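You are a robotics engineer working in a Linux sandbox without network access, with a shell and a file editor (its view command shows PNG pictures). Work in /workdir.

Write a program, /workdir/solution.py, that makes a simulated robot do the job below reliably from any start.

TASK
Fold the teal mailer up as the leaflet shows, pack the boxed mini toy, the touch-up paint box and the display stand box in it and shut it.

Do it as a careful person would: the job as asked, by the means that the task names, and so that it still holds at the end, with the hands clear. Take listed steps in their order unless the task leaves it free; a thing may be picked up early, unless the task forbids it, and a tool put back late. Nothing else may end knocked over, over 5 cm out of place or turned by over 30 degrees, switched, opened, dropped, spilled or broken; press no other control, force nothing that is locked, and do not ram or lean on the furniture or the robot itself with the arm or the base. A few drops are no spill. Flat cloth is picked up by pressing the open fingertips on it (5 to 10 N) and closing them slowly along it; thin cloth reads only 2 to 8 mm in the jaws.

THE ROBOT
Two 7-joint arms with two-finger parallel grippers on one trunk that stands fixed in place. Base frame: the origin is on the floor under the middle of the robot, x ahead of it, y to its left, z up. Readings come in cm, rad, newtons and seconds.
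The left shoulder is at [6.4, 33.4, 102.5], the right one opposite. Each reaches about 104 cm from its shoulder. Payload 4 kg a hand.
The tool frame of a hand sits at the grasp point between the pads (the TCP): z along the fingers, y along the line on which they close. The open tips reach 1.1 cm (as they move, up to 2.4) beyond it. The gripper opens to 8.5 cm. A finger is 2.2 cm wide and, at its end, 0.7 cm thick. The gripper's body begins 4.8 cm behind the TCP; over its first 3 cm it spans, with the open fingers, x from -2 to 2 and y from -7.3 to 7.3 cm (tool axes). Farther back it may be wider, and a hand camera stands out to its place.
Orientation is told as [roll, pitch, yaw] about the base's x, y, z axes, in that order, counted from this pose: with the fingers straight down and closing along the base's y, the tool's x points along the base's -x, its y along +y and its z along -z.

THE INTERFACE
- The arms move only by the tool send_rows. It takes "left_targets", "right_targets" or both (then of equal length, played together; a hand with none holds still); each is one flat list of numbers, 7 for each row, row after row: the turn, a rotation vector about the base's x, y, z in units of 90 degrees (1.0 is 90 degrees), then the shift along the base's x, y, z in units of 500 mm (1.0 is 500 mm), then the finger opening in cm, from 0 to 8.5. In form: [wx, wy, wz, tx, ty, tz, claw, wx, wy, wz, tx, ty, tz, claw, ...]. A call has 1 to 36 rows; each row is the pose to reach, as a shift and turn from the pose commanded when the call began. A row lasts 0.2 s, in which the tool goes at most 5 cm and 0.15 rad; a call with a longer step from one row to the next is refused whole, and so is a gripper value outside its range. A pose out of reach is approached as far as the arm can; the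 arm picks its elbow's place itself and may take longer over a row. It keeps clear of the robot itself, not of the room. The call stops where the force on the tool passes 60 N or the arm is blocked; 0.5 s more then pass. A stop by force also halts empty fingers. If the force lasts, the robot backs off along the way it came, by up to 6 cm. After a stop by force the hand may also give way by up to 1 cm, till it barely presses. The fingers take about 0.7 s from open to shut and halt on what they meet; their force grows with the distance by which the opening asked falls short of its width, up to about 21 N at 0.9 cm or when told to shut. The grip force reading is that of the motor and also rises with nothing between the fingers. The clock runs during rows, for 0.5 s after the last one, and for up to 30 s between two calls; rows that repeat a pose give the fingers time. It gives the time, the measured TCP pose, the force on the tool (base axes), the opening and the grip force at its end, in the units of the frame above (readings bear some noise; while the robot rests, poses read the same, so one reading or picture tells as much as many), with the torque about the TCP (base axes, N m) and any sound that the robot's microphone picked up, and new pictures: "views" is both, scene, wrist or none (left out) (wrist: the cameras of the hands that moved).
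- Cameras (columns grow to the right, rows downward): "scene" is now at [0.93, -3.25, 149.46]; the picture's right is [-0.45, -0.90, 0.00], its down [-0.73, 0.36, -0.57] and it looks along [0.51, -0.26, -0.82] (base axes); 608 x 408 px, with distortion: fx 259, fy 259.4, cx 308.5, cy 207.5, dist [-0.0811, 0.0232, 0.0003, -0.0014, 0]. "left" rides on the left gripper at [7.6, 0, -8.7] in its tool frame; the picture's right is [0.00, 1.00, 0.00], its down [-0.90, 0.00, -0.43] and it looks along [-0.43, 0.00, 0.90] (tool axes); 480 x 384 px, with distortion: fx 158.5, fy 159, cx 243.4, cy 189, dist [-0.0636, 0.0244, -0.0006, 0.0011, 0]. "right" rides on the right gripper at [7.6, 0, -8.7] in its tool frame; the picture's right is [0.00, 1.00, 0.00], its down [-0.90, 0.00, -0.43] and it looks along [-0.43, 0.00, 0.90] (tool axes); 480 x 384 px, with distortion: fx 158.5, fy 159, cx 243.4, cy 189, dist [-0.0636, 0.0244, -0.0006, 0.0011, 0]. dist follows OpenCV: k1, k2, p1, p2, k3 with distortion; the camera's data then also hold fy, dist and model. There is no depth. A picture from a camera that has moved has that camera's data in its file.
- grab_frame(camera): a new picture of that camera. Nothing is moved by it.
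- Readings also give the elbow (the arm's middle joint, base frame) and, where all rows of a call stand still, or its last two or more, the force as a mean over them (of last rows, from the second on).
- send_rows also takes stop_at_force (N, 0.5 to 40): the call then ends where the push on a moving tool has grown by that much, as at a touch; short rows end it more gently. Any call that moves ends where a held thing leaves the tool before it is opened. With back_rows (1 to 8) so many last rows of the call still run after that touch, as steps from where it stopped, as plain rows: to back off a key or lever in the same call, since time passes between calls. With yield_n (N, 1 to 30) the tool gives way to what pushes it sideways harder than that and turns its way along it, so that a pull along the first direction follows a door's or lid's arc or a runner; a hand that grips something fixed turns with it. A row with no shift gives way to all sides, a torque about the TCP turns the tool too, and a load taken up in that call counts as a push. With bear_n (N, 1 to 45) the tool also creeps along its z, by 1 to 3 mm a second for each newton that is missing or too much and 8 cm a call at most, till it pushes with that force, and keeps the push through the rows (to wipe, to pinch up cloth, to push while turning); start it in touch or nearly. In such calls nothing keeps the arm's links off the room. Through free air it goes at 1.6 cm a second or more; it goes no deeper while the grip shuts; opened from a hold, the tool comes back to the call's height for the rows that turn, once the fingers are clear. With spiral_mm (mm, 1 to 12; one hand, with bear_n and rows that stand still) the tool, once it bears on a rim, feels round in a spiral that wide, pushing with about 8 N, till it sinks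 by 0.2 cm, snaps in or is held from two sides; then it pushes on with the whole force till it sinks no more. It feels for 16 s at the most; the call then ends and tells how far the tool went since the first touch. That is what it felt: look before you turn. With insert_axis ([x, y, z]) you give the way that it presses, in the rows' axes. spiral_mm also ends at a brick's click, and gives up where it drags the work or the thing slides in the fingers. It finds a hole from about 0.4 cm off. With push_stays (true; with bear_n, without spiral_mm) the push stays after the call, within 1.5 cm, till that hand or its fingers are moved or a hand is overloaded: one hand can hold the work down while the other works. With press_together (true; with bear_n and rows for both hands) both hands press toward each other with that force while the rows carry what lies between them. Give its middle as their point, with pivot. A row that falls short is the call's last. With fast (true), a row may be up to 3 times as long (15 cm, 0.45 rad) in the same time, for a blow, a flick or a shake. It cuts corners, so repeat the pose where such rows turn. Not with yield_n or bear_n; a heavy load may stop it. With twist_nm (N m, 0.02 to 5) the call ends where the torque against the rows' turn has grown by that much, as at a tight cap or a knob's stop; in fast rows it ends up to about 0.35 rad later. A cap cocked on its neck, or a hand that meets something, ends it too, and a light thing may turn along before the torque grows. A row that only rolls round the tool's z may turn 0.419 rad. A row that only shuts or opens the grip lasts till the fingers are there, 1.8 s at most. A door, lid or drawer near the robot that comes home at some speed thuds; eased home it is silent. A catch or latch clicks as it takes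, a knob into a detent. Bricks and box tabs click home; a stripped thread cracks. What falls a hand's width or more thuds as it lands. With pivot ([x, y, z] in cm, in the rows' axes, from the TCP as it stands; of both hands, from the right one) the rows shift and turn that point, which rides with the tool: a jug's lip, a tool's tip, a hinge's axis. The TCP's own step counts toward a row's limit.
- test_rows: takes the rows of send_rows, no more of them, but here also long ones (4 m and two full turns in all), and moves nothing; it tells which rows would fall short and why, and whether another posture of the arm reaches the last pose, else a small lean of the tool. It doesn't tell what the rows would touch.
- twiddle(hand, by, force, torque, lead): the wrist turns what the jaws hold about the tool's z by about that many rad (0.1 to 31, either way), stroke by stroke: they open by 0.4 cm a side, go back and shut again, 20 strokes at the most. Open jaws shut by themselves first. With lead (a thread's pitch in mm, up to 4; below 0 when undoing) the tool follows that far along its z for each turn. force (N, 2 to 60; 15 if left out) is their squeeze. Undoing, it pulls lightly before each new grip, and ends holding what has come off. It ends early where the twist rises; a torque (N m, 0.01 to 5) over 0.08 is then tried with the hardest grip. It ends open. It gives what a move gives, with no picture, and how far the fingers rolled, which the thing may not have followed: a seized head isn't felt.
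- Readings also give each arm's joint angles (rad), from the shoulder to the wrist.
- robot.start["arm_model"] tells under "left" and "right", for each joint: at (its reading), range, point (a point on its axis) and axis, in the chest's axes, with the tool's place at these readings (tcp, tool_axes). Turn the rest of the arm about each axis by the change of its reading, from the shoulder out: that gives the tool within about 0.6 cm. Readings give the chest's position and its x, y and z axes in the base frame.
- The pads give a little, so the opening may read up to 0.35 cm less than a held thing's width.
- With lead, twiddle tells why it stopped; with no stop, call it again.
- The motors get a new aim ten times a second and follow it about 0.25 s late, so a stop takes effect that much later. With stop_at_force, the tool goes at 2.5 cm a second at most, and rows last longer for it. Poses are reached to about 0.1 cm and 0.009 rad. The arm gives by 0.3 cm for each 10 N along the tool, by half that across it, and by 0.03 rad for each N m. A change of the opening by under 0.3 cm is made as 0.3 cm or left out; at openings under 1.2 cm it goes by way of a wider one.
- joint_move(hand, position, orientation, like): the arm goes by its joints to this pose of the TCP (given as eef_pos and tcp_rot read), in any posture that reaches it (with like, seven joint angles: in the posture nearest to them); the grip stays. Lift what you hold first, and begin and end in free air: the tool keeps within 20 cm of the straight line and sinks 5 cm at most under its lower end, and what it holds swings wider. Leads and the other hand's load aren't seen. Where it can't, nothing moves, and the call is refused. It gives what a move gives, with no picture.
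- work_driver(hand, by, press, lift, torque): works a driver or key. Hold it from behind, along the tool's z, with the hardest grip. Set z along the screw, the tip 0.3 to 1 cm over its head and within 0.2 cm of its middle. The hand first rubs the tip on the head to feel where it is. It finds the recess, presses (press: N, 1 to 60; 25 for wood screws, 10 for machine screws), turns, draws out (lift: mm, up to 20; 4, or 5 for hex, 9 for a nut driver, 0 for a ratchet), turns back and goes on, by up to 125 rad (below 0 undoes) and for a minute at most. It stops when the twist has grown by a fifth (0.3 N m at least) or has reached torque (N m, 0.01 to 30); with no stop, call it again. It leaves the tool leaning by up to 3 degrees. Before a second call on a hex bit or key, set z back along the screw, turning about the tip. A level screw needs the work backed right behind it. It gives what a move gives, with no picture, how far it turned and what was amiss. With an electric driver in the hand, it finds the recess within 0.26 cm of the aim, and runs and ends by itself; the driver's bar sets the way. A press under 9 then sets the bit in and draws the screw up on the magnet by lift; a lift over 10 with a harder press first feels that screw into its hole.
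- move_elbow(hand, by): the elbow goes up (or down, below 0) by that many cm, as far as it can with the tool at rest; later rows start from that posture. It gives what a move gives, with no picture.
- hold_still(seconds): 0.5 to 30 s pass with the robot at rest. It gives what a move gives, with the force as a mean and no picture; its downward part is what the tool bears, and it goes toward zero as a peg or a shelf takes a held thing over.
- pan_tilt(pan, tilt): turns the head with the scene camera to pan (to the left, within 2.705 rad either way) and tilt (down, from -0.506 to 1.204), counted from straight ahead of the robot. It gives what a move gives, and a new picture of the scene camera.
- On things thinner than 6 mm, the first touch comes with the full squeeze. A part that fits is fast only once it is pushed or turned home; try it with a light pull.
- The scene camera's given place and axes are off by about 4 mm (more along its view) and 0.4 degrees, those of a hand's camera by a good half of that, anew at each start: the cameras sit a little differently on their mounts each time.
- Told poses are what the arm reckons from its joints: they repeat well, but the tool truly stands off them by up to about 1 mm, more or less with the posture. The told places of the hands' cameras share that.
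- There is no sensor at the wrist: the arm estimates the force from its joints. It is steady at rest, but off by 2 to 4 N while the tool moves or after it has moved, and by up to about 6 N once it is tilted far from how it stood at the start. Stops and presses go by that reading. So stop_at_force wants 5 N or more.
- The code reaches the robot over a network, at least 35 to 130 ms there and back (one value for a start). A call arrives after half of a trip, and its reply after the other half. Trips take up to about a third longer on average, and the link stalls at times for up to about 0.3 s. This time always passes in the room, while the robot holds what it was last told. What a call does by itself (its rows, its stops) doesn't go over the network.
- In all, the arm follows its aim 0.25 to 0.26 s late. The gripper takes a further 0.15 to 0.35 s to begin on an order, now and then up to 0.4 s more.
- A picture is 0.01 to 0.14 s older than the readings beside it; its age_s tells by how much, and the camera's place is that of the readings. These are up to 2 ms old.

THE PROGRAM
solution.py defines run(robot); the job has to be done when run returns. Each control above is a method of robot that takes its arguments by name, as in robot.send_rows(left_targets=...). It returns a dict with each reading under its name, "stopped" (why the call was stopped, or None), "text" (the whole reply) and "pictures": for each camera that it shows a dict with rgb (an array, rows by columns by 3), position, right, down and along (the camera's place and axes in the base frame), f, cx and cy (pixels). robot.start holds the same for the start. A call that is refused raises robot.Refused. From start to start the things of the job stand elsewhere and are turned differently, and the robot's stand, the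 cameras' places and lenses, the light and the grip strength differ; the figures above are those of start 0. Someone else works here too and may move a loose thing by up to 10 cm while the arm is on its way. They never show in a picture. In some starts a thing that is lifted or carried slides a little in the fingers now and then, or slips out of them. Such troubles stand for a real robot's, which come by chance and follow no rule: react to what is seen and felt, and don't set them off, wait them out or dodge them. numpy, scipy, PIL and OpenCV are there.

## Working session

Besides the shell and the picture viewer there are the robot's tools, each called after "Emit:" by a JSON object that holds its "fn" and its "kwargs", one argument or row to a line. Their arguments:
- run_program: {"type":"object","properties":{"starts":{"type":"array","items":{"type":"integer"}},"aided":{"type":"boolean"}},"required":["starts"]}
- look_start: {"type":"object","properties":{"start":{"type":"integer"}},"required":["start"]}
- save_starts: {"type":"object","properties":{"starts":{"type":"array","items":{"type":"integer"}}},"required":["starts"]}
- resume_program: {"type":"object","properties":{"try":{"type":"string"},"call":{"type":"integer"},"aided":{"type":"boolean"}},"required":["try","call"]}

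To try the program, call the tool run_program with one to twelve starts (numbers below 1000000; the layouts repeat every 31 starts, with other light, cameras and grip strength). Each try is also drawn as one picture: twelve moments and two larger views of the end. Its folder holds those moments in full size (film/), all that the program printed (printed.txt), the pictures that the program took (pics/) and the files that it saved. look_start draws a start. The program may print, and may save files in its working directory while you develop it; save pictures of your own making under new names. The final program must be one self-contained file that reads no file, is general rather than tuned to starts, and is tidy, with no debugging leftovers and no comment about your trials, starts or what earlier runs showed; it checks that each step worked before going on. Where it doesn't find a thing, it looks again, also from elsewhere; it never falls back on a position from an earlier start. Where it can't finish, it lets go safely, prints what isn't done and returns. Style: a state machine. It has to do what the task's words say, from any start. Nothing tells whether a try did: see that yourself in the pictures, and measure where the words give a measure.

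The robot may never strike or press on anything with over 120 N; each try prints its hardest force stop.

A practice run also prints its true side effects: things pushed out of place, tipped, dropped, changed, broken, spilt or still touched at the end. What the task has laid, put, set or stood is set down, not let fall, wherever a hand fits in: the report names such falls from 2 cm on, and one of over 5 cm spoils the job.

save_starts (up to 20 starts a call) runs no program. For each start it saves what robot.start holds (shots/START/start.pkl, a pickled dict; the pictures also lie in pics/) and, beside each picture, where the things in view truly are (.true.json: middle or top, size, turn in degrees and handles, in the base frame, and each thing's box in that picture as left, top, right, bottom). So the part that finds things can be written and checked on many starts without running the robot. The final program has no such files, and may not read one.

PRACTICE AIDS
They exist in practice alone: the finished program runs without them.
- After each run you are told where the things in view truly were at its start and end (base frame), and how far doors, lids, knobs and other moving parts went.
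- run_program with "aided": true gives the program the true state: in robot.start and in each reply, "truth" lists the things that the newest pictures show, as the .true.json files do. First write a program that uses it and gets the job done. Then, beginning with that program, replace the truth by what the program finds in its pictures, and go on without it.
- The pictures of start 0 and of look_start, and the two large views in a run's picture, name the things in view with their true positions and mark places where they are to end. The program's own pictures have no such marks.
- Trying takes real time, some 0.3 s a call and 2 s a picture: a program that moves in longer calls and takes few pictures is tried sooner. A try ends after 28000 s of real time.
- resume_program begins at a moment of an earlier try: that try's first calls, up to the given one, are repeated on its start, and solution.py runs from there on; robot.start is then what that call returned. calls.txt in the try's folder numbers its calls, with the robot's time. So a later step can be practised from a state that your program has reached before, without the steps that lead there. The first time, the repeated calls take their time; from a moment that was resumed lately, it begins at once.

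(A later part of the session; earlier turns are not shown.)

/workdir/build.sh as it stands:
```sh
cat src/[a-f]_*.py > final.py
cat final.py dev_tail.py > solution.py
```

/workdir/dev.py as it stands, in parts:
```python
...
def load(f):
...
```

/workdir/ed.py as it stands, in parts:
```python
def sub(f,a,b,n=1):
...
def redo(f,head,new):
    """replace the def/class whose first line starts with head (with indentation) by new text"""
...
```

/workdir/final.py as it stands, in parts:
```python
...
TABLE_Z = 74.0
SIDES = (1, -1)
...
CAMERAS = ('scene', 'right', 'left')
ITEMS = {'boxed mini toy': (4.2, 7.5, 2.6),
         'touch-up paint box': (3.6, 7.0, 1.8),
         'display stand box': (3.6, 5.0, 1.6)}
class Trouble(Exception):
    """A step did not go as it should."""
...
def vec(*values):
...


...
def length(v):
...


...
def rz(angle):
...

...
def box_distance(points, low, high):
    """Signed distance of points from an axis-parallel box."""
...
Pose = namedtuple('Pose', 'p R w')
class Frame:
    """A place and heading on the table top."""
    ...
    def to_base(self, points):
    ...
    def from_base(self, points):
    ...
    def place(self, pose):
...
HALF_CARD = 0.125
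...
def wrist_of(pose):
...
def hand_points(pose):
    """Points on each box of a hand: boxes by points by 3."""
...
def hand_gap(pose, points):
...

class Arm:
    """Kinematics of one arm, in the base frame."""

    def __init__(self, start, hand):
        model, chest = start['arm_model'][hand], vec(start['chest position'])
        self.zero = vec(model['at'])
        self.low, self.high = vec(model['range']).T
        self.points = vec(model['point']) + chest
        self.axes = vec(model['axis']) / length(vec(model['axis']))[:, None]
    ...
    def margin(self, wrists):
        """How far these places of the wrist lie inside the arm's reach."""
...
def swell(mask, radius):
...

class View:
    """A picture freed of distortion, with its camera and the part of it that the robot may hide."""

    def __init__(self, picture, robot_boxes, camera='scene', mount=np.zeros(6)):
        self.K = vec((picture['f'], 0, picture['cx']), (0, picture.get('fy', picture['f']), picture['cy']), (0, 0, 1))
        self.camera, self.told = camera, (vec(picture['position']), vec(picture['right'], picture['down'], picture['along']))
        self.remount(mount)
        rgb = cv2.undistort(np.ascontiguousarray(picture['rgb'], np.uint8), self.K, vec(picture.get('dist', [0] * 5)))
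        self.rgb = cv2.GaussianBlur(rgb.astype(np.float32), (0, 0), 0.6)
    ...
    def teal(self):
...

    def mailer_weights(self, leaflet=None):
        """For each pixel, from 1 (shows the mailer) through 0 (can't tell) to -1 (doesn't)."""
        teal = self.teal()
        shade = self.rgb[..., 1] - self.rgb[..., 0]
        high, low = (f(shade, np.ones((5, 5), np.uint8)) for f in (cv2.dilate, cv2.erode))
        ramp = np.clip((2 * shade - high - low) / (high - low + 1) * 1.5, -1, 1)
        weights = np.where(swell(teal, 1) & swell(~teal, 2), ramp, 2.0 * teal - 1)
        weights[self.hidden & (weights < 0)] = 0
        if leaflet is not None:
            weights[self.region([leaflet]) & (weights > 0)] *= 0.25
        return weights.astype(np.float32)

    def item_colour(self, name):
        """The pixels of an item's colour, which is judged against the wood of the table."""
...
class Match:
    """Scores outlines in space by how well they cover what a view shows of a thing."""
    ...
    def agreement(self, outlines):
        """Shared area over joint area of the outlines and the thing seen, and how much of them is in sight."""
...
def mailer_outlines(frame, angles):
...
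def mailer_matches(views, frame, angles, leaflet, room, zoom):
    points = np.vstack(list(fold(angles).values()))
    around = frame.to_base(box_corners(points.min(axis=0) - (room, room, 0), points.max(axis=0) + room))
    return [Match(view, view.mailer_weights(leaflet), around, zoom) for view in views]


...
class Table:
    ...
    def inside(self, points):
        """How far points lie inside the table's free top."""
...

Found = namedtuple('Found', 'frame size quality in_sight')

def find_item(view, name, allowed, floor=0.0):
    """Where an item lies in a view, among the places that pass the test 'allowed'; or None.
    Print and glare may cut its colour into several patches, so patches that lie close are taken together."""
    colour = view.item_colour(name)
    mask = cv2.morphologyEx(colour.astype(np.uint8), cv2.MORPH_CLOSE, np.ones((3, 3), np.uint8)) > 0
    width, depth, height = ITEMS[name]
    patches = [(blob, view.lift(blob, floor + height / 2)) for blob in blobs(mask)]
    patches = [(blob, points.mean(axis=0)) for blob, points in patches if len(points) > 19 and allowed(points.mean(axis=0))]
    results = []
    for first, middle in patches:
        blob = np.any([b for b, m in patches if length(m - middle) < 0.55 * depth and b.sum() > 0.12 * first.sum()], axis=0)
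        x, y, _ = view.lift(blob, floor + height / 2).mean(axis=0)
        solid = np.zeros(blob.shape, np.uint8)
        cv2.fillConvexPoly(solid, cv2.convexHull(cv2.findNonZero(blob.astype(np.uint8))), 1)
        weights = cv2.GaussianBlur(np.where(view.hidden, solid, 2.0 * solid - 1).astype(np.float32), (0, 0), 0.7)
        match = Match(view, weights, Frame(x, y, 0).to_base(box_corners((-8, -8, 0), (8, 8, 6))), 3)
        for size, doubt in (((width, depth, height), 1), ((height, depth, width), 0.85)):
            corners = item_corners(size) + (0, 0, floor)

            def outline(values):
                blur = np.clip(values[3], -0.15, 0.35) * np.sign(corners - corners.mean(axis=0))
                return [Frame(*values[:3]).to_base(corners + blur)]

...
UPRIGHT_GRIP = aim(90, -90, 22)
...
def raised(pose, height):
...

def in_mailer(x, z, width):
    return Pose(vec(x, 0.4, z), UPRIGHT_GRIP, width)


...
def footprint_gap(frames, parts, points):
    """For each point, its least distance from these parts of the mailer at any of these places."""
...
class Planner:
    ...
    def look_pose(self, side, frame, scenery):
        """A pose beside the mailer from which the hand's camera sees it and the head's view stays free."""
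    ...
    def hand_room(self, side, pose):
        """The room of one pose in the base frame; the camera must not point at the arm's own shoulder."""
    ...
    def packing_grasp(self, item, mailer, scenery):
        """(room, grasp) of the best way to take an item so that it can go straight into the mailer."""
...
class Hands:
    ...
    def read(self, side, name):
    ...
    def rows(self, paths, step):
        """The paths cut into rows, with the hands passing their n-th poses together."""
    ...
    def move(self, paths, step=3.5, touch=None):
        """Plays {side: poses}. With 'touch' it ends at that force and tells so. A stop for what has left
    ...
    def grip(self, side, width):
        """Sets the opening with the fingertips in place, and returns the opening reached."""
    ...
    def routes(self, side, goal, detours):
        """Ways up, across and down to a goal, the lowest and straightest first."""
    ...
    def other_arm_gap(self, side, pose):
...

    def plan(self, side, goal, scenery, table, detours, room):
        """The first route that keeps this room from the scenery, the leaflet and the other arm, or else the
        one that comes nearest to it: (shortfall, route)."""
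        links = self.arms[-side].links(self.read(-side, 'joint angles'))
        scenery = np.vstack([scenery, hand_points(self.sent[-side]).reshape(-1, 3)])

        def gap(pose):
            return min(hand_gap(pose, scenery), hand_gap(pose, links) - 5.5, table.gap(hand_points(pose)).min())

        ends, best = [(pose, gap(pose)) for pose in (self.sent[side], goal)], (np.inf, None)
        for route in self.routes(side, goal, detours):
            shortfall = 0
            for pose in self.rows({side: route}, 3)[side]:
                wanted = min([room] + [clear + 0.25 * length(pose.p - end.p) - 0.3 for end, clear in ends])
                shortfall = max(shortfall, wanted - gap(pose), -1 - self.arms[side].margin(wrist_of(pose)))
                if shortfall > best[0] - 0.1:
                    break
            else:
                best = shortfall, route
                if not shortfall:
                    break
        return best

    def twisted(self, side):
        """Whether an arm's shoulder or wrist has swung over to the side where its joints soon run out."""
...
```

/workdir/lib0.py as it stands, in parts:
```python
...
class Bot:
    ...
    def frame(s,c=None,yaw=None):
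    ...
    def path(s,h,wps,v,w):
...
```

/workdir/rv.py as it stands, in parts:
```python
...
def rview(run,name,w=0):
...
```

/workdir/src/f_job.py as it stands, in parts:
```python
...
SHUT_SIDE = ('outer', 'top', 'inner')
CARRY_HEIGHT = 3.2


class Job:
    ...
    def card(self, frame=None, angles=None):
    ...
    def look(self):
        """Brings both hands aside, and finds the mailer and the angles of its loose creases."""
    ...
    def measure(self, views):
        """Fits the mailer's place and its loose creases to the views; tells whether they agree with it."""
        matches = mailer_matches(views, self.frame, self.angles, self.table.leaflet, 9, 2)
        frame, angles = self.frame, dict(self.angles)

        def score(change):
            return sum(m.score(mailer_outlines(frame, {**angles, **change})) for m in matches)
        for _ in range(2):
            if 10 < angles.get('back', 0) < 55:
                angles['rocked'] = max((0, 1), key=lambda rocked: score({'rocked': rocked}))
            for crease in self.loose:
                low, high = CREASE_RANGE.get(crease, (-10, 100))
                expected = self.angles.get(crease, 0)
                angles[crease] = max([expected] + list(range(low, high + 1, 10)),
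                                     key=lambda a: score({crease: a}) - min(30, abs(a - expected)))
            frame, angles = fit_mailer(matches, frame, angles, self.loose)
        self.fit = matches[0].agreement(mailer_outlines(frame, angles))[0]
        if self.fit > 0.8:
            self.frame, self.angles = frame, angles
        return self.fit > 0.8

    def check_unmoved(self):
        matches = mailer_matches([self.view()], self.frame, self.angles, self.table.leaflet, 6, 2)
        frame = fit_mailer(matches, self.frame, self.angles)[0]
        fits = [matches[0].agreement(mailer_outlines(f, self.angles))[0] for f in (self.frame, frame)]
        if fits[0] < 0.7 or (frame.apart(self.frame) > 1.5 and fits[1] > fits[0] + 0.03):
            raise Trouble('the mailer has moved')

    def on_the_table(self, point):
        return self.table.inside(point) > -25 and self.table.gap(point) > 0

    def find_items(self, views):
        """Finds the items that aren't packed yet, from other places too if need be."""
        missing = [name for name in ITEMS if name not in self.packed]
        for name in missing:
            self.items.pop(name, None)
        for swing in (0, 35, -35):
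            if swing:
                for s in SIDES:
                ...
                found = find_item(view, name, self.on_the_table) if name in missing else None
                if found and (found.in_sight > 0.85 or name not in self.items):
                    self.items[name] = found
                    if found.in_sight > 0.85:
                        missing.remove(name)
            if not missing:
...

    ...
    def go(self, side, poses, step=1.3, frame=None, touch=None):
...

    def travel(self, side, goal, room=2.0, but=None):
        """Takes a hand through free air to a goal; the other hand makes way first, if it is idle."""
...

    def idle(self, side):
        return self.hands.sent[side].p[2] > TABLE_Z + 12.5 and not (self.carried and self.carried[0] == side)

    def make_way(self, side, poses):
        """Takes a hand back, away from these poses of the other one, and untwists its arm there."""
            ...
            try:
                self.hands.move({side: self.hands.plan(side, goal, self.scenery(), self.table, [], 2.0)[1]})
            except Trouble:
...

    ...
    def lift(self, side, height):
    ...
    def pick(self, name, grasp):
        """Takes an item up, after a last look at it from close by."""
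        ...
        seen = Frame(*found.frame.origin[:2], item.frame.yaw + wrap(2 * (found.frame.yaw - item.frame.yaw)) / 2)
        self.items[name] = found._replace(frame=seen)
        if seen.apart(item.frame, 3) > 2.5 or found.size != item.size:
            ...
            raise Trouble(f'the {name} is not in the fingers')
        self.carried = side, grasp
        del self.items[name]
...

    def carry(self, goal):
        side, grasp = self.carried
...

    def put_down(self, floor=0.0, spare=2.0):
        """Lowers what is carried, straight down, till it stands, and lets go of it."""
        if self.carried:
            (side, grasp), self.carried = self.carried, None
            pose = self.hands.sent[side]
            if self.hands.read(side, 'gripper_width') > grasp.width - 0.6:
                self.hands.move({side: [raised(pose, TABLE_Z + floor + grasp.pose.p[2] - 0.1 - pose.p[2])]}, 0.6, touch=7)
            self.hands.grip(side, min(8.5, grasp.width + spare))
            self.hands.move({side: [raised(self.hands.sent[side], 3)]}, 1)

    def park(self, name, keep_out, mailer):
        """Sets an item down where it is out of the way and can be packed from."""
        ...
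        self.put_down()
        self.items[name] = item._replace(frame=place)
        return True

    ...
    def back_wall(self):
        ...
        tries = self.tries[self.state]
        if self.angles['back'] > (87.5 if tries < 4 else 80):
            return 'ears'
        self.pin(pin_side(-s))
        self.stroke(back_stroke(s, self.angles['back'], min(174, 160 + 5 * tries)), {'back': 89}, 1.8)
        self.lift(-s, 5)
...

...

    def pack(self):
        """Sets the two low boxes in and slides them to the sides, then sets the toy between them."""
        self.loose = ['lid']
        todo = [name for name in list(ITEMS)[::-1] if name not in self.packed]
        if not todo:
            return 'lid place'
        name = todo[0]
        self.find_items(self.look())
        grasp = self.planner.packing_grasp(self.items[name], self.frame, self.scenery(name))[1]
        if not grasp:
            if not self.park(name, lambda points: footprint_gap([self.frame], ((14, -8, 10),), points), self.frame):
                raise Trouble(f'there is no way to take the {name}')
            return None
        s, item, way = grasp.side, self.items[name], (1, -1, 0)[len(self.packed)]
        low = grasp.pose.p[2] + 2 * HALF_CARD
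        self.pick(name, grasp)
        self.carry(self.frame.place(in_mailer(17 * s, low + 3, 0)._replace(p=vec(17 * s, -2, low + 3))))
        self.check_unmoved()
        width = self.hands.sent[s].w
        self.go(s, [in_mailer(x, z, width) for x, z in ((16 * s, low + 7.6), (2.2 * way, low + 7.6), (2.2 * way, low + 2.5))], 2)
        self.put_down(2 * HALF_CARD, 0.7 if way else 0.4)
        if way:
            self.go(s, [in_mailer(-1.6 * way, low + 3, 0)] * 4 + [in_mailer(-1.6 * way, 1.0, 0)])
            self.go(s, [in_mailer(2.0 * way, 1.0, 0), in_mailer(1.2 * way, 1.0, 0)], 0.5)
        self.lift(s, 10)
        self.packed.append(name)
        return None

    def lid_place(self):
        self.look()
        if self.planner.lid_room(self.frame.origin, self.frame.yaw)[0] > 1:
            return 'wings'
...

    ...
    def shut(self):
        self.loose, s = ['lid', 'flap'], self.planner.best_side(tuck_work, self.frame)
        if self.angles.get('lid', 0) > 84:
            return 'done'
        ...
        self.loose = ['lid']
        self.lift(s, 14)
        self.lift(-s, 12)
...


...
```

View /workdir/tmp/a.png

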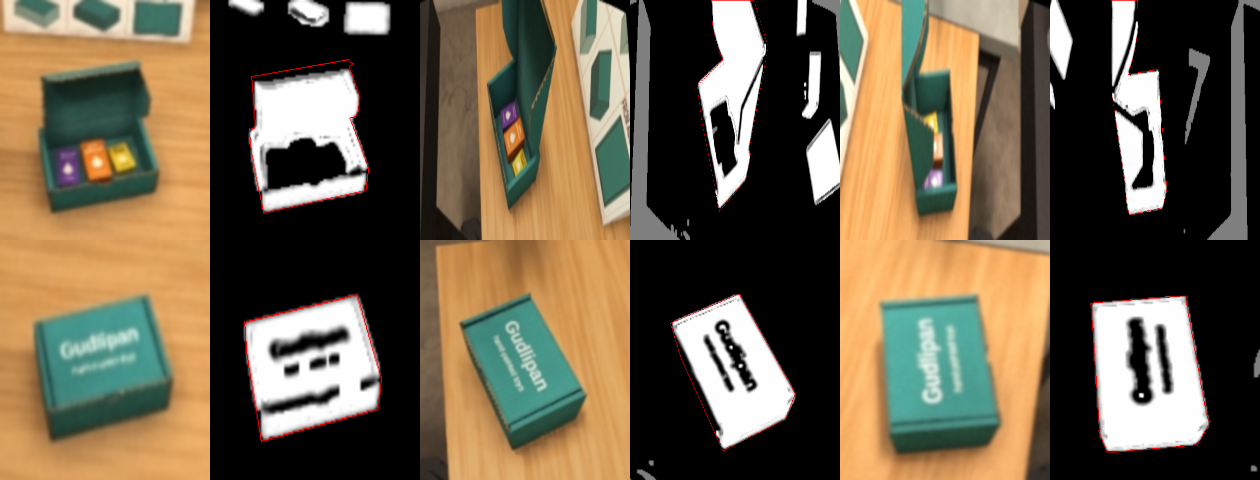

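```bash
cd /workdir && python3 - <<'E'
from ed import *
sub('b','''class View:''','''def enclosed(mask):
    """A mask with its narrow gaps closed and its holes filled."""
    closed = cv2.morphologyEx(mask.astype(np.uint8), cv2.MORPH_CLOSE, np.ones((5, 5), np.uint8))
    return cv2.drawContours(closed, cv2.findContours(closed, cv2.RETR_EXTERNAL, cv2.CHAIN_APPROX_SIMPLE)[0], -1, 1, -1) > 0


class View:''')
sub('b','''    def mailer_weights(self, leaflet=None):
        """For each pixel, from 1 (shows the mailer) through 0 (can't tell) to -1 (doesn't)."""
''','''    def mailer_weights(self, leaflet=None, box=False):
        """For each pixel, from 1 (shows the mailer) through 0 (can't tell) to -1 (doesn't).
        Once the mailer is a box, its contents and the print on its lid don't speak against it."""
''')
sub('b','''        weights[self.hidden & (weights < 0)] = 0
''','''        weights[self.hidden & (weights < 0)] = 0
        if box:
            weights[~swell(~enclosed(teal), 1) & (weights < 0)] = 0
''')
sub('b','''    return [Match(view, view.mailer_weights(leaflet), around, zoom) for view in views]''',
'''    box = all(angles.get(('inner', s)) for s in SIDES)
    return [Match(view, view.mailer_weights(leaflet, box), around, zoom) for view in views]''')
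sub('f',"if self.fit > 0.8:","if self.fit > 0.75:");sub('f',"return self.fit > 0.8","return self.fit > 0.75")
sub('f',"if fits[0] < 0.7 or","if fits[0] < 0.66 or")
sub('a','''class Arm:''','''def load_gap(pose, points):
    """How far points are from an item in the fingers, however it is turned."""
    offset = points - pose.p
    return np.maximum(length(offset[:, :2]) - 4.3, np.abs(offset[:, 2]) - 1.5).min()


class Arm:''')
redo('e','    def plan(','''
    def plan(self, side, goal, scenery, table, detours=(), loaded=False):
        """The first route that keeps 2 cm from the scenery, the leaflet and the other arm, or else the one
        that comes nearest to that. A loaded hand keeps low and over the table, in case its load slips."""
        links = self.arms[-side].links(self.read(-side, 'joint angles'))
        scenery = np.vstack([scenery, hand_points(self.sent[-side]).reshape(-1, 3)])

        def gap(pose):
            gaps = [hand_gap(pose, scenery), hand_gap(pose, links) - 5.5, table.gap(hand_points(pose)).min()]
            return min(gaps + ([load_gap(pose, scenery), table.inside(pose.p) - 2] if loaded else []))

        ends, best = [(pose, gap(pose)) for pose in (self.sent[side], goal)], (np.inf, None)
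        for route in self.routes(side, goal, detours):
            shortfall = loaded * 0.15 * max(0, route[1].p[2] - max(end.p[2] for end, _ in ends))
            for pose in self.rows({side: route}, 3)[side]:
                wanted = min([2] + [clear + 0.25 * length(pose.p - end.p) - 0.3 for end, clear in ends])
                shortfall = max(shortfall, wanted - gap(pose), -1 - self.arms[side].margin(wrist_of(pose)))
                if shortfall > best[0] - 0.1:
                    break
            else:
                best = shortfall, route
                if not shortfall:
                    break
        return best[1]
''')
redo('f','    def travel(','''
    def travel(self, side, goal, but=None):
        """Takes a hand through free air to a goal; the other hand makes way first, if it is idle."""
        if self.idle(side) and self.hands.twisted(side) and length(goal.p - self.hands.sent[side].p) > 12:
            self.make_way(side, [self.hands.sent[-side]])
        detours = self.frame.to_base([(25 * side, -4, 0), (18 * side, -16, 0), (25 * side, 14, 0)])
        task = side, goal, self.scenery(but), self.table, detours, self.loaded(side)
        route = self.hands.plan(*task)
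        if self.idle(-side) and min(self.hands.other_arm_gap(side, pose) for pose in route) < 5:
            self.make_way(-side, route)
            route = self.hands.plan(*task)
        self.hands.move({side: route})

    def loaded(self, side):
        return bool(self.carried) and self.carried.side == side
''')
sub('f',"and not (self.carried and self.carried[0] == side)","and not self.loaded(side)")
sub('f',"self.hands.move({side: self.hands.plan(side, goal, self.scenery(), self.table, [], 2.0)[1]})","self.hands.move({side: self.hands.plan(side, goal, self.scenery(), self.table)})")
sub('f',"self.carried = side, grasp","self.carried = grasp")
redo('f','    def carry(','''
    def check_load(self):
        if self.hands.read(self.carried.side, 'gripper_width') < self.carried.width - 0.6:
            self.carried = None
            raise Trouble('the item has slipped out of the fingers')

    def carry(self, goal):
        self.check_load()
        self.travel(self.carried.side, goal._replace(w=self.hands.sent[self.carried.side].w))
        self.check_load()
''')
redo('f','    def put_down(','''
    def put_down(self, floor=0.0, spare=2.0):
        """Lowers what is carried, straight down, till it stands, and lets go of it."""
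        if self.carried:
            self.check_load()
            (side, held, width), pose = self.carried, self.hands.sent[self.carried.side]
            self.hands.move({side: [raised(pose, TABLE_Z + floor + held.p[2] - 0.1 - pose.p[2])]}, 0.6, touch=7)
            self.carried = None
            self.hands.grip(side, min(8.5, width + spare))
            self.hands.move({side: [raised(self.hands.sent[side], 3)]}, 1)
''')
redo('f','    def on_the_table(','''
    def on_the_table(self, point):
        return self.table.inside(point) > -25 and self.table.gap(point) > 0 and not (self.locked and self.in_the_box(point))

    def in_the_box(self, points):
        return box_distance(self.frame.from_base(points)[..., :2], (-8.6, -6), (8.6, 6)) < 0

    def seen_in_the_box(self, name, views):
        return any(self.in_the_box(view.lift(view.item_colour(name) & enclosed(view.teal()), 2)).sum() > 25 for view in views)
''')
redo('f','    def find_items(','''
    def find_items(self, views, needed=ITEMS):
        """Finds the items on the table; for those that are needed it looks from other places too."""
        sure = set(self.packed)
        for swing in (0, 35, -35):
            for s in SIDES if swing else ():
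                pose, spin = self.planner.look_pose(s, self.frame, self.card()), rz(swing * s)
                pose = Pose(self.frame.origin + spin @ (pose.p - self.frame.origin) + (0, 0, 8), spin @ pose.R, 0)
                if self.planner.hand_room(s, pose) > 0:
                    self.travel(s, pose)
            for name, view in product(ITEMS, self.views() if swing else views):
                found = name not in sure and find_item(view, name, self.on_the_table)
                if found:
                    self.items[name] = found
                    sure |= {name} if found.in_sight > 0.85 else set()
            if sure >= set(needed):
                return
        if any(name not in self.items for name in needed):
            raise Trouble('not in sight: ' + ', '.join(name for name in needed if name not in self.items))
''')
redo('f','    def pack(','''
    def pack(self):
        """Sets the two low boxes in and slides them to the sides, then sets the toy between them."""
        self.loose = ['lid']
        views = self.look()
        self.packed = [name for name in ITEMS if self.seen_in_the_box(name, views) or (
            name in self.packed and not any(find_item(view, name, self.on_the_table) for view in views))]
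        name = next((name for name in PACKING_SIDE if name not in self.packed), None)
        if not name:
            return 'lid place'
        self.find_items(views, [name])
        grasp = self.planner.packing_grasp(self.items[name], self.frame, self.scenery(name))[1]
        if not grasp:
            if not self.park(name, lambda points: footprint_gap([self.frame], ((14, -8, 10),), points), self.frame):
                raise Trouble(f'there is no way to take the {name}')
            return None
        s, way, low = grasp.side, PACKING_SIDE[name], grasp.pose.p[2] + 2 * HALF_CARD
        self.pick(name, grasp)
        self.carry(self.frame.place(in_mailer(16 * s, low + 3, y=-1)))
        self.check_unmoved()
        width = self.hands.sent[s].w
        self.go(s, [in_mailer(x, low + z, width) for x, z in ((15 * s, 7.3), (2.1 * way, 7.3), (2.1 * way, 2.5))], 2)
        self.put_down(2 * HALF_CARD, 0.7 if way else 0.4)
        self.packed.append(name)
        if way:
            self.go(s, [in_mailer(-1.5 * way, low + 3, y=0.8)] * 4)
            if not self.go(s, [in_mailer(x * way, 1.0, y=0.8) for x in (-1.5, 2.0)], 0.5, touch=10):
                self.go(s, [in_mailer(1.2 * way, 1.0, y=0.8)])
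        self.lift(s, 10)
        return None
''')
sub('f',"""    def lid_place(self):
        self.look()
""","""    def lid_place(self):
""")
sub('f',"CARRY_HEIGHT = 3.2\n","CARRY_HEIGHT = 3.2\nPACKING_SIDE = {'display stand box': 1, 'touch-up paint box': -1, 'boxed mini toy': 0}\n")
sub('c',"""def in_mailer(x, z, width):
    return Pose(vec(x, 0.4, z), UPRIGHT_GRIP, width)""","""def in_mailer(x, z, width=0, y=0.3):
    return Pose(vec(x, y, z), UPRIGHT_GRIP, width)""")
sub('f',"""        if self.angles.get('lid', 0) > 84:""","""        if self.angles.get('lid', 0) > 84 and self.angles['flap'] > 78:""")
sub('f',"""        self.loose = ['lid']
        self.lift(s, 14)""","""        self.lift(s, 14)""")
E
grep -n "self.travel(.*4.0\|carried" src/f_job.py | head -30; cat mockjob.py | head -120; cat mall.sh; cat smoke.py
```

```text
25:        self.frame = self.table = self.planner = self.carried = None
176:        return bool(self.carried) and self.carried.side == side
282:        self.carried = grasp
287:        if self.hands.read(self.carried.side, 'gripper_width') < self.carried.width - 0.6:
288:            self.carried = None
293:        self.travel(self.carried.side, goal._replace(w=self.hands.sent[self.carried.side].w))
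297:        """Lowers what is carried, straight down, till it stands, and lets go of it."""
298:        if self.carried:
300:            (side, held, width), pose = self.carried, self.hands.sent[self.carried.side]
302:            self.carried = None
class MJob(Job):
    def view(s,camera='scene'): return None
    def survey(s):
        m=s.robot.T['teal mailer'];s.frame=Frame(*m['centre'][:2],m['yaw']);pic=s.robot.start['pictures']['scene']
        V=[View(s.robot.start['pictures'][c],s.hands.solids(),c) for c in CAMERAS];tune_cameras(V,s.frame)
        s.table=Table(V[0],s.frame);s.planner=Planner(s.hands.arms,s.table)
        s.true={k:Found(Frame(*s.robot.T[k]['centre'][:2],s.robot.T[k]['yaw']),ITEMS[k],1,1) for k in ITEMS};s.first=dict(s.true),s.frame;s.places=[]
        s.look();s.find_items(None);return 'clear the way'
    def look(s):
        if s.angles.get('rocked'): s.settle()
        s.stand_by()
    def check_unmoved(s): pass
    def find_items(s,v): s.items={k:f for k,f in s.true.items() if k not in s.packed}
    def pick(s,name,grasp):
        global find_item
        find_item=lambda *a,**k:s.true[name]
        s.picking=name;Job.pick(s,name,grasp);s.picking=None
    def park(s,name,*a):
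        ok=Job.park(s,name,*a);s.note.append(('park ' if ok else 'NOPARK ')+name.split()[-2]+('*' if s.state=='pack' else ''))
        if ok: s.true[name]=s.items[name]
        elif s.state=='pack': s.tries['pack']=99
        return ok
    def lock(s,side):
        Job.lock(s,side);return True
    def front_wall(s):
        s.edge=s.frame;s.er=max(s.planner.room_for(front_work,x,s.frame.origin,s.frame.yaw)[0] for x in SIDES);r=Job.front_wall(s)
        if r: s.note.append('edge(%.0f %.0f %.0f)r%.1f'%(s.frame.x,s.frame.y,s.frame.yaw,s.er))
        return r
    def carry_mailer(s,p):
        for k,c in s.outlines_of_items().items():
            if s.planner.in_the_way(s.frame,p,c) and s.state=='work place': s.note.append('HIT '+k.split()[-2])
        s.places.append(p);s.note.append('carry(%.0f %.0f %.0f)r%.1f/%.1f'%(p.x,p.y,p.yaw,s.planner.wall_room(p.origin,p.yaw)[0],s.planner.lid_room(p.origin,p.yaw)[0]));Job.carry_mailer(s,p)
export OMP_NUM_THREADS=1 OPENBLAS_NUM_THREADS=1
echo $@ | tr ' ' '\n' | xargs -P2 -I{} sh -c 'python3 mock2.py {} > tmp/m_{} 2>&1'
for n in $@; do grep -v "^The mailer" tmp/m_$n | uniq | cut -c1-190; done
# offline smoke test with the real vision code on crude rendered pictures:  python3 smoke.py N
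exec(open('mock2.py').read().split("exec(compile(open('mockjob.py')")[0])
COL={'boxed mini toy':(215,110,35),'touch-up paint box':(120,60,160),'display stand box':(215,190,60)}
def grab_frame(s,camera):
    j=s.job;pic=dict(s.start['pictures'][camera]);pic['dist']=[0]*5
    if camera!='scene':
        p,R=s.cmd[camera];pic.update(position=p+R@(7.6,0,-8.7),right=R@(0,1,0),down=R@(-.902,0,-.432),along=R@(-.432,0,.902))
    v=View(pic,[]);img=np.full(pic['rgb'].shape,110,np.uint8);t=s.table
    def draw(P,c):
        P=np.vstack([np.linspace(a,b,12) for a in P for b in P]);P=P[(P-v.position)@v.axes[2]>2]
        if len(P)>2: cv2.fillConvexPoly(img,cv2.convexHull((np.clip(v.project(P),-4000,4000)*16).astype(np.int32)),c,cv2.LINE_AA,4)
    draw(t.frame.to_base(box_corners((0,0,-2.5),(t.width,t.depth,0))),(200,148,86));draw(t.leaflet,(235,235,235))
    L=[(o,(30,140,150)) for o in mailer_outlines(*s.world())]+[(f.to_base(item_corners(ITEMS[k])),COL[k]) for k,f in s.items.items()]
    for o,c in sorted(L,key=lambda e:-length(e[0].mean(0)-v.position)): draw(o,c)
    pic['rgb']=img;return {'pictures':{camera:pic}}
Robot.grab_frame=grab_frame
class SJob(Job):
    def look(s):
        s.robot.now=s.frame if s.state!='survey' else s.robot.now[0],{**s.robot.now[1],**{k:v for k,v in s.angles.items()},'rocked':0};return Job.look(s)
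    def pick(s,name,grasp):
        s.picking=name;Job.pick(s,name,grasp);s.picking=None;s.held=name;del s.robot.items[name]
    def put_down(s,*a,**k):
        if s.carried:
            side,g=s.carried;p=s.hands.sent[side];s.robot.items[s.held]=Frame(*p.p[:2],unaim(p.R)[0]-unaim(square(g.pose).R)[0])
        return Job.put_down(s,*a,**k)
    def lock(s,side):
        Job.lock(s,side);return True
def main(n):
    r=Robot(n);j=r.job=SJob(r);j.hands=MHands(r);j.note=[];m=r.T['teal mailer'];r.now=Frame(*m['centre'][:2],m['yaw']),{}
    r.world=lambda:r.now;r.items={k:Frame(*r.T[k]['centre'][:2],r.T[k]['yaw']) for k in ITEMS}
    r.table=Table(View(r.start['pictures']['scene'],j.hands.solids()),r.now[0]);t0=time.time()
    j.run();print(n,f'calls {r.n} cpu {time.time()-t0:.0f}s',dict(j.tries))
for n in sys.argv[1:]: main(int(n))
```

```bash
cd /workdir && python3 - <<'E'
from ed import *
redo('f','    def seen_in_the_box(','''
    def is_packed(self, name, views):
        """An item that was set in counts unless it shows only outside; one that was lost, if it shows only inside."""
        if name in self.items:
            return False
        patches = [cv2.erode((view.item_colour(name) & enclosed(view.teal())).astype(np.uint8), None) for view in views]
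        inside = any(self.in_the_box(view.lift(patch, 2)).sum() > 12 for view, patch in zip(views, patches))
        outside = any(find_item(view, name, self.on_the_table) for view in views)
        return (inside or not outside) if name in self.packed else (inside and not outside)
''')
sub('f','''        self.packed = [name for name in ITEMS if self.seen_in_the_box(name, views) or (
            name in self.packed and not any(find_item(view, name, self.on_the_table) for view in views))]
''','''        self.packed = [name for name in ITEMS if self.is_packed(name, views)]
''')
sub('mockjob.py',"def find_items(s,v): s.items=","def is_packed(s,name,v): return name in s.packed\n    def find_items(s,v,needed=0): s.items=")
sub('smoke.py',"side,g=s.carried;p=","g=s.carried;side=g.side;p=")
E
cat > t.py <<'E'
from rv import *
c=pickle.load(open('runs/043_start21/ckpt.pkl','rb'))
import os
names=sorted(x[:-4] for x in os.listdir('runs/043_start21/pics') if x.endswith('right.png'));print(names)
for nm in names:
    n=int(nm[:3])-1;j=c[385]['job'];fr=Frame(*j['frame'][1:]);V=[rview('043_start21',f'{n+k}_{cam}') for k,cam in enumerate(CAMERAS)] if os.path.exists(f'runs/043_start21/pics/{n+2}_left.png') else None
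    if not V: continue
    print(n,[[int((box_distance(fr.from_base(v.lift(cv2.erode((v.item_colour(k)&enclosed(v.teal())).astype(np.uint8),None),2))[...,:2],(-8.6,-6),(8.6,6))<0).sum()) for v in V] for k in ITEMS],end=' ')
    a=c[471 if n>480 else 385]['job']['angles'];print(np.round([m.agreement(mailer_outlines(fr,a))[0] for m in mailer_matches(V,fr,a,None,2,2)],2))
E
python3 t.py; OMP_NUM_THREADS=1 python3 smoke.py 21
```

```text
['364_right', '367_right', '382_right', '385_right', '400_right', '416_right', '419_right', '435_right', '450_right', '453_right', '468_right', '471_right', '474_right', '477_right', '480_right', '483_right', '502_right', '505_right', '508_right', '511_right', '514_right', '517_right', '535_right']
363 [[0, 0, 0], [0, 0, 0], [0, 0, 0]] [0.88 0.76 0.78]
381 [[0, 0, 0], [0, 0, 0], [76, 132, 240]] [0.87 0.76 0.77]
399 [[0, 0, 0], [103, 428, 116], [77, 134, 259]] [0.87 0.75 0.76]
415 [[0, 0, 0], [101, 427, 135], [79, 137, 258]] [0.87 0.75 0.77]
418 [[0, 0, 0], [101, 429, 134], [80, 136, 252]] [0.87 0.75 0.77]
434 [[38, 277, 120], [102, 341, 149], [95, 191, 213]] [0.86 0.74 0.75]
449 [[42, 260, 125], [112, 344, 170], [87, 182, 216]] [0.81 0.62 0.65]
452 [[45, 246, 139], [113, 342, 168], [88, 181, 211]] [0.81 0.62 0.65]
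467 [[78, 376, 0], [115, 343, 0], [94, 198, 0]] [0.73 0.6  0.56]
470 [[79, 382, 0], [116, 341, 0], [94, 197, 0]] [0.73 0.6  0.56]
473 [[77, 367, 0], [114, 342, 0], [93, 196, 0]] [0.73 0.6  0.56]
476 [[74, 351, 0], [113, 343, 0], [94, 197, 0]] [0.73 0.6  0.56]
479 [[79, 370, 0], [113, 344, 0], [92, 199, 0]] [0.73 0.6  0.56]
482 [[77, 353, 0], [112, 344, 0], [92, 196, 0]] [0.72 0.77 0.71]
501 [[124, 417, 0], [101, 340, 0], [97, 200, 0]] [0.82 0.84 0.75]
504 [[109, 383, 0], [102, 337, 0], [95, 199, 0]] [0.82 0.84 0.74]
507 [[118, 416, 0], [101, 338, 0], [97, 200, 0]] [0.82 0.84 0.74]
510 [[109, 422, 0], [100, 337, 0], [96, 201, 0]] [0.82 0.84 0.74]
513 [[111, 411, 0], [101, 340, 0], [95, 199, 0]] [0.82 0.84 0.75]
516 [[116, 375, 0], [100, 337, 0], [96, 199, 0]] [0.82 0.84 0.74]
534 [[0, 0, 0], [0, 0, 0], [0, 0, 0]] [0.52 0.42 0.61]
pack: the touch-up paint box has moved
pack: the touch-up paint box has moved
pack: the touch-up paint box has moved
pack: the touch-up paint box has moved
pack: the touch-up paint box has moved
pack: the touch-up paint box has moved
pack: the touch-up paint box has moved
pack: the touch-up paint box has moved
pack: the touch-up paint box has moved
pack: the touch-up paint box has moved
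pack: the touch-up paint box has moved
pack: the touch-up paint box has moved
pack: the touch-up paint box has moved
pack: the touch-up paint box has moved
Not done: pack, lid place, wings, flap, shut
21 calls 235 cpu 101s {'survey': 1, 'clear the way': 1, 'overhang': 2, 'back crease': 2, 'front wall': 2, 'work place': 2, 'back wall': 2, 'ears': 3, 'side walls': 3, 'pack': 16}
```

```bash
cd /workdir && python3 - <<'E'
from ed import *
sub('b',"Found = namedtuple('Found', 'frame size quality in_sight')","Found = namedtuple('Found', 'frame size quality in_sight close_up', defaults=[False])")
sub('b',"np.where(view.hidden, solid, 2.0 * solid - 1)","np.where(hidden, solid, 2.0 * solid - 1)")
sub('b',"    colour = view.item_colour(name)\n","    colour, hidden = view.item_colour(name), view.hidden | swell(view.teal(), 1)\n")
sub('f',"self.items[name] = found._replace(frame=seen)","self.items[name] = found._replace(frame=seen, close_up=True)")
sub('f',"self.items[name] = item._replace(frame=place)","self.items[name] = item._replace(frame=place, close_up=False)")
sub('f',"        sure = set(self.packed)\n","        sure = set(self.packed) | {name for name, item in self.items.items() if item.close_up}\n")
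sub('f','''                if found:
                    self.items[name] = found
                    sure |= {name} if found.in_sight > 0.85 else set()
''','''                if found and (found.in_sight > 0.85 or name not in self.items):
                    self.items[name] = found
                    sure |= {name} if found.in_sight > 0.85 else set()
''')
E
sed -n 1,60p vt.py | head -40; OMP_NUM_THREADS=1 python3 smoke.py 21
```

```text
import pickle,json,sys,time,numpy as np
np.set_printoptions(suppress=True,linewidth=200,precision=2)
for f in('a_geom','b_vision'): exec(open(f'src/{f}.py').read())
def start(n):
    st=pickle.load(open(f'shots/{n}/start.pkl','rb'));T={}
    for c in['scene','left','right']:
        for t in json.load(open(f'shots/{n}/pics/000_{c}.true.json'))['things']: T[t['name']]=t
    return st,T
def boxes(st):
    out=[]
    for h in HAND.values():
        a=Arm(st,h);R=tool_axes(st[h+'_tcp_rot']);w=st[h+'_gripper_width'];p=vec(st[h+'_eef_pos'])+R[:,2]*tip_length(w)
        out+=[box_corners(l-.7,hh+.7)@R.T+p for l,hh in zip(*hand_boxes(w))]
        out+=[box_corners(x-5.5,x+5.5) for x in a.links(st[h+'_joint angles'])]
    return out
if __name__=='__main__':
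  for n in range(31):
    st,T=start(n);t0=time.time();v=View(st['pictures']['scene'],boxes(st));f=find_blank(v);m=T['teal mailer']
    if f is None: print(n,'no blank');continue
    f=fit_mailer(mailer_matches([v],f,{},None,4,3),f,{})[0]
    tr=Frame(*m['centre'][:2],m['yaw']);o=f'{n:2d} dM %.1f %.1f %.1f'%(f.x-tr.x,f.y-tr.y,wrap(f.yaw-tr.yaw))
    v=View(st['pictures']['scene'],boxes(st),(f,tr));tb=Table(v,tr)
    o+=' %.0fx%.0f L%.1f@%.1f'%(tb.width,tb.depth,tb.leaflet_x,tb.leaflet_foot)
    if 'mailer leaflet' in T: c=tb.frame.from_base(T['mailer leaflet']['centre']);o+='[%.1f@%.1f]'%(c[0],c[1]-7.75)
    for k in ITEMS:
        r=find_item(v,k,lambda p:tb.inside(p)>-12 and tb.gap(p)>0);t=T.get(k)
        o+=' |'+('none' if r is None else '%.1f %.1f %.0f q%.2f/%.1f%s'%(r.frame.x-t['centre'][0],r.frame.y-t['centre'][1],wrap(2*(r.frame.yaw-t['yaw']))/2,r.quality,r.in_sight,'' if r.size==ITEMS[k] else 'TIP'))
    print(o,'%.1fs'%(time.time()-t0))
The mailer is folded, packed and shut.
21 calls 237 cpu 57s {'survey': 1, 'clear the way': 1, 'overhang': 2, 'back crease': 2, 'front wall': 2, 'work place': 2, 'back wall': 2, 'ears': 3, 'side walls': 3, 'pack': 4, 'lid place': 1, 'wings': 3, 'flap': 2, 'shut': 2}
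```

```bash
cd /workdir && python3 - <<'E'
from ed import *
sub('f',"(87.5 if tries < 4 else 80)","(86.5 if tries < 4 else 80)")
sub('f',"min(174, 160 + 5 * tries)","min(174, 165 + 3 * tries)")
E
python3 res.py -
```

```text
(no output)
```

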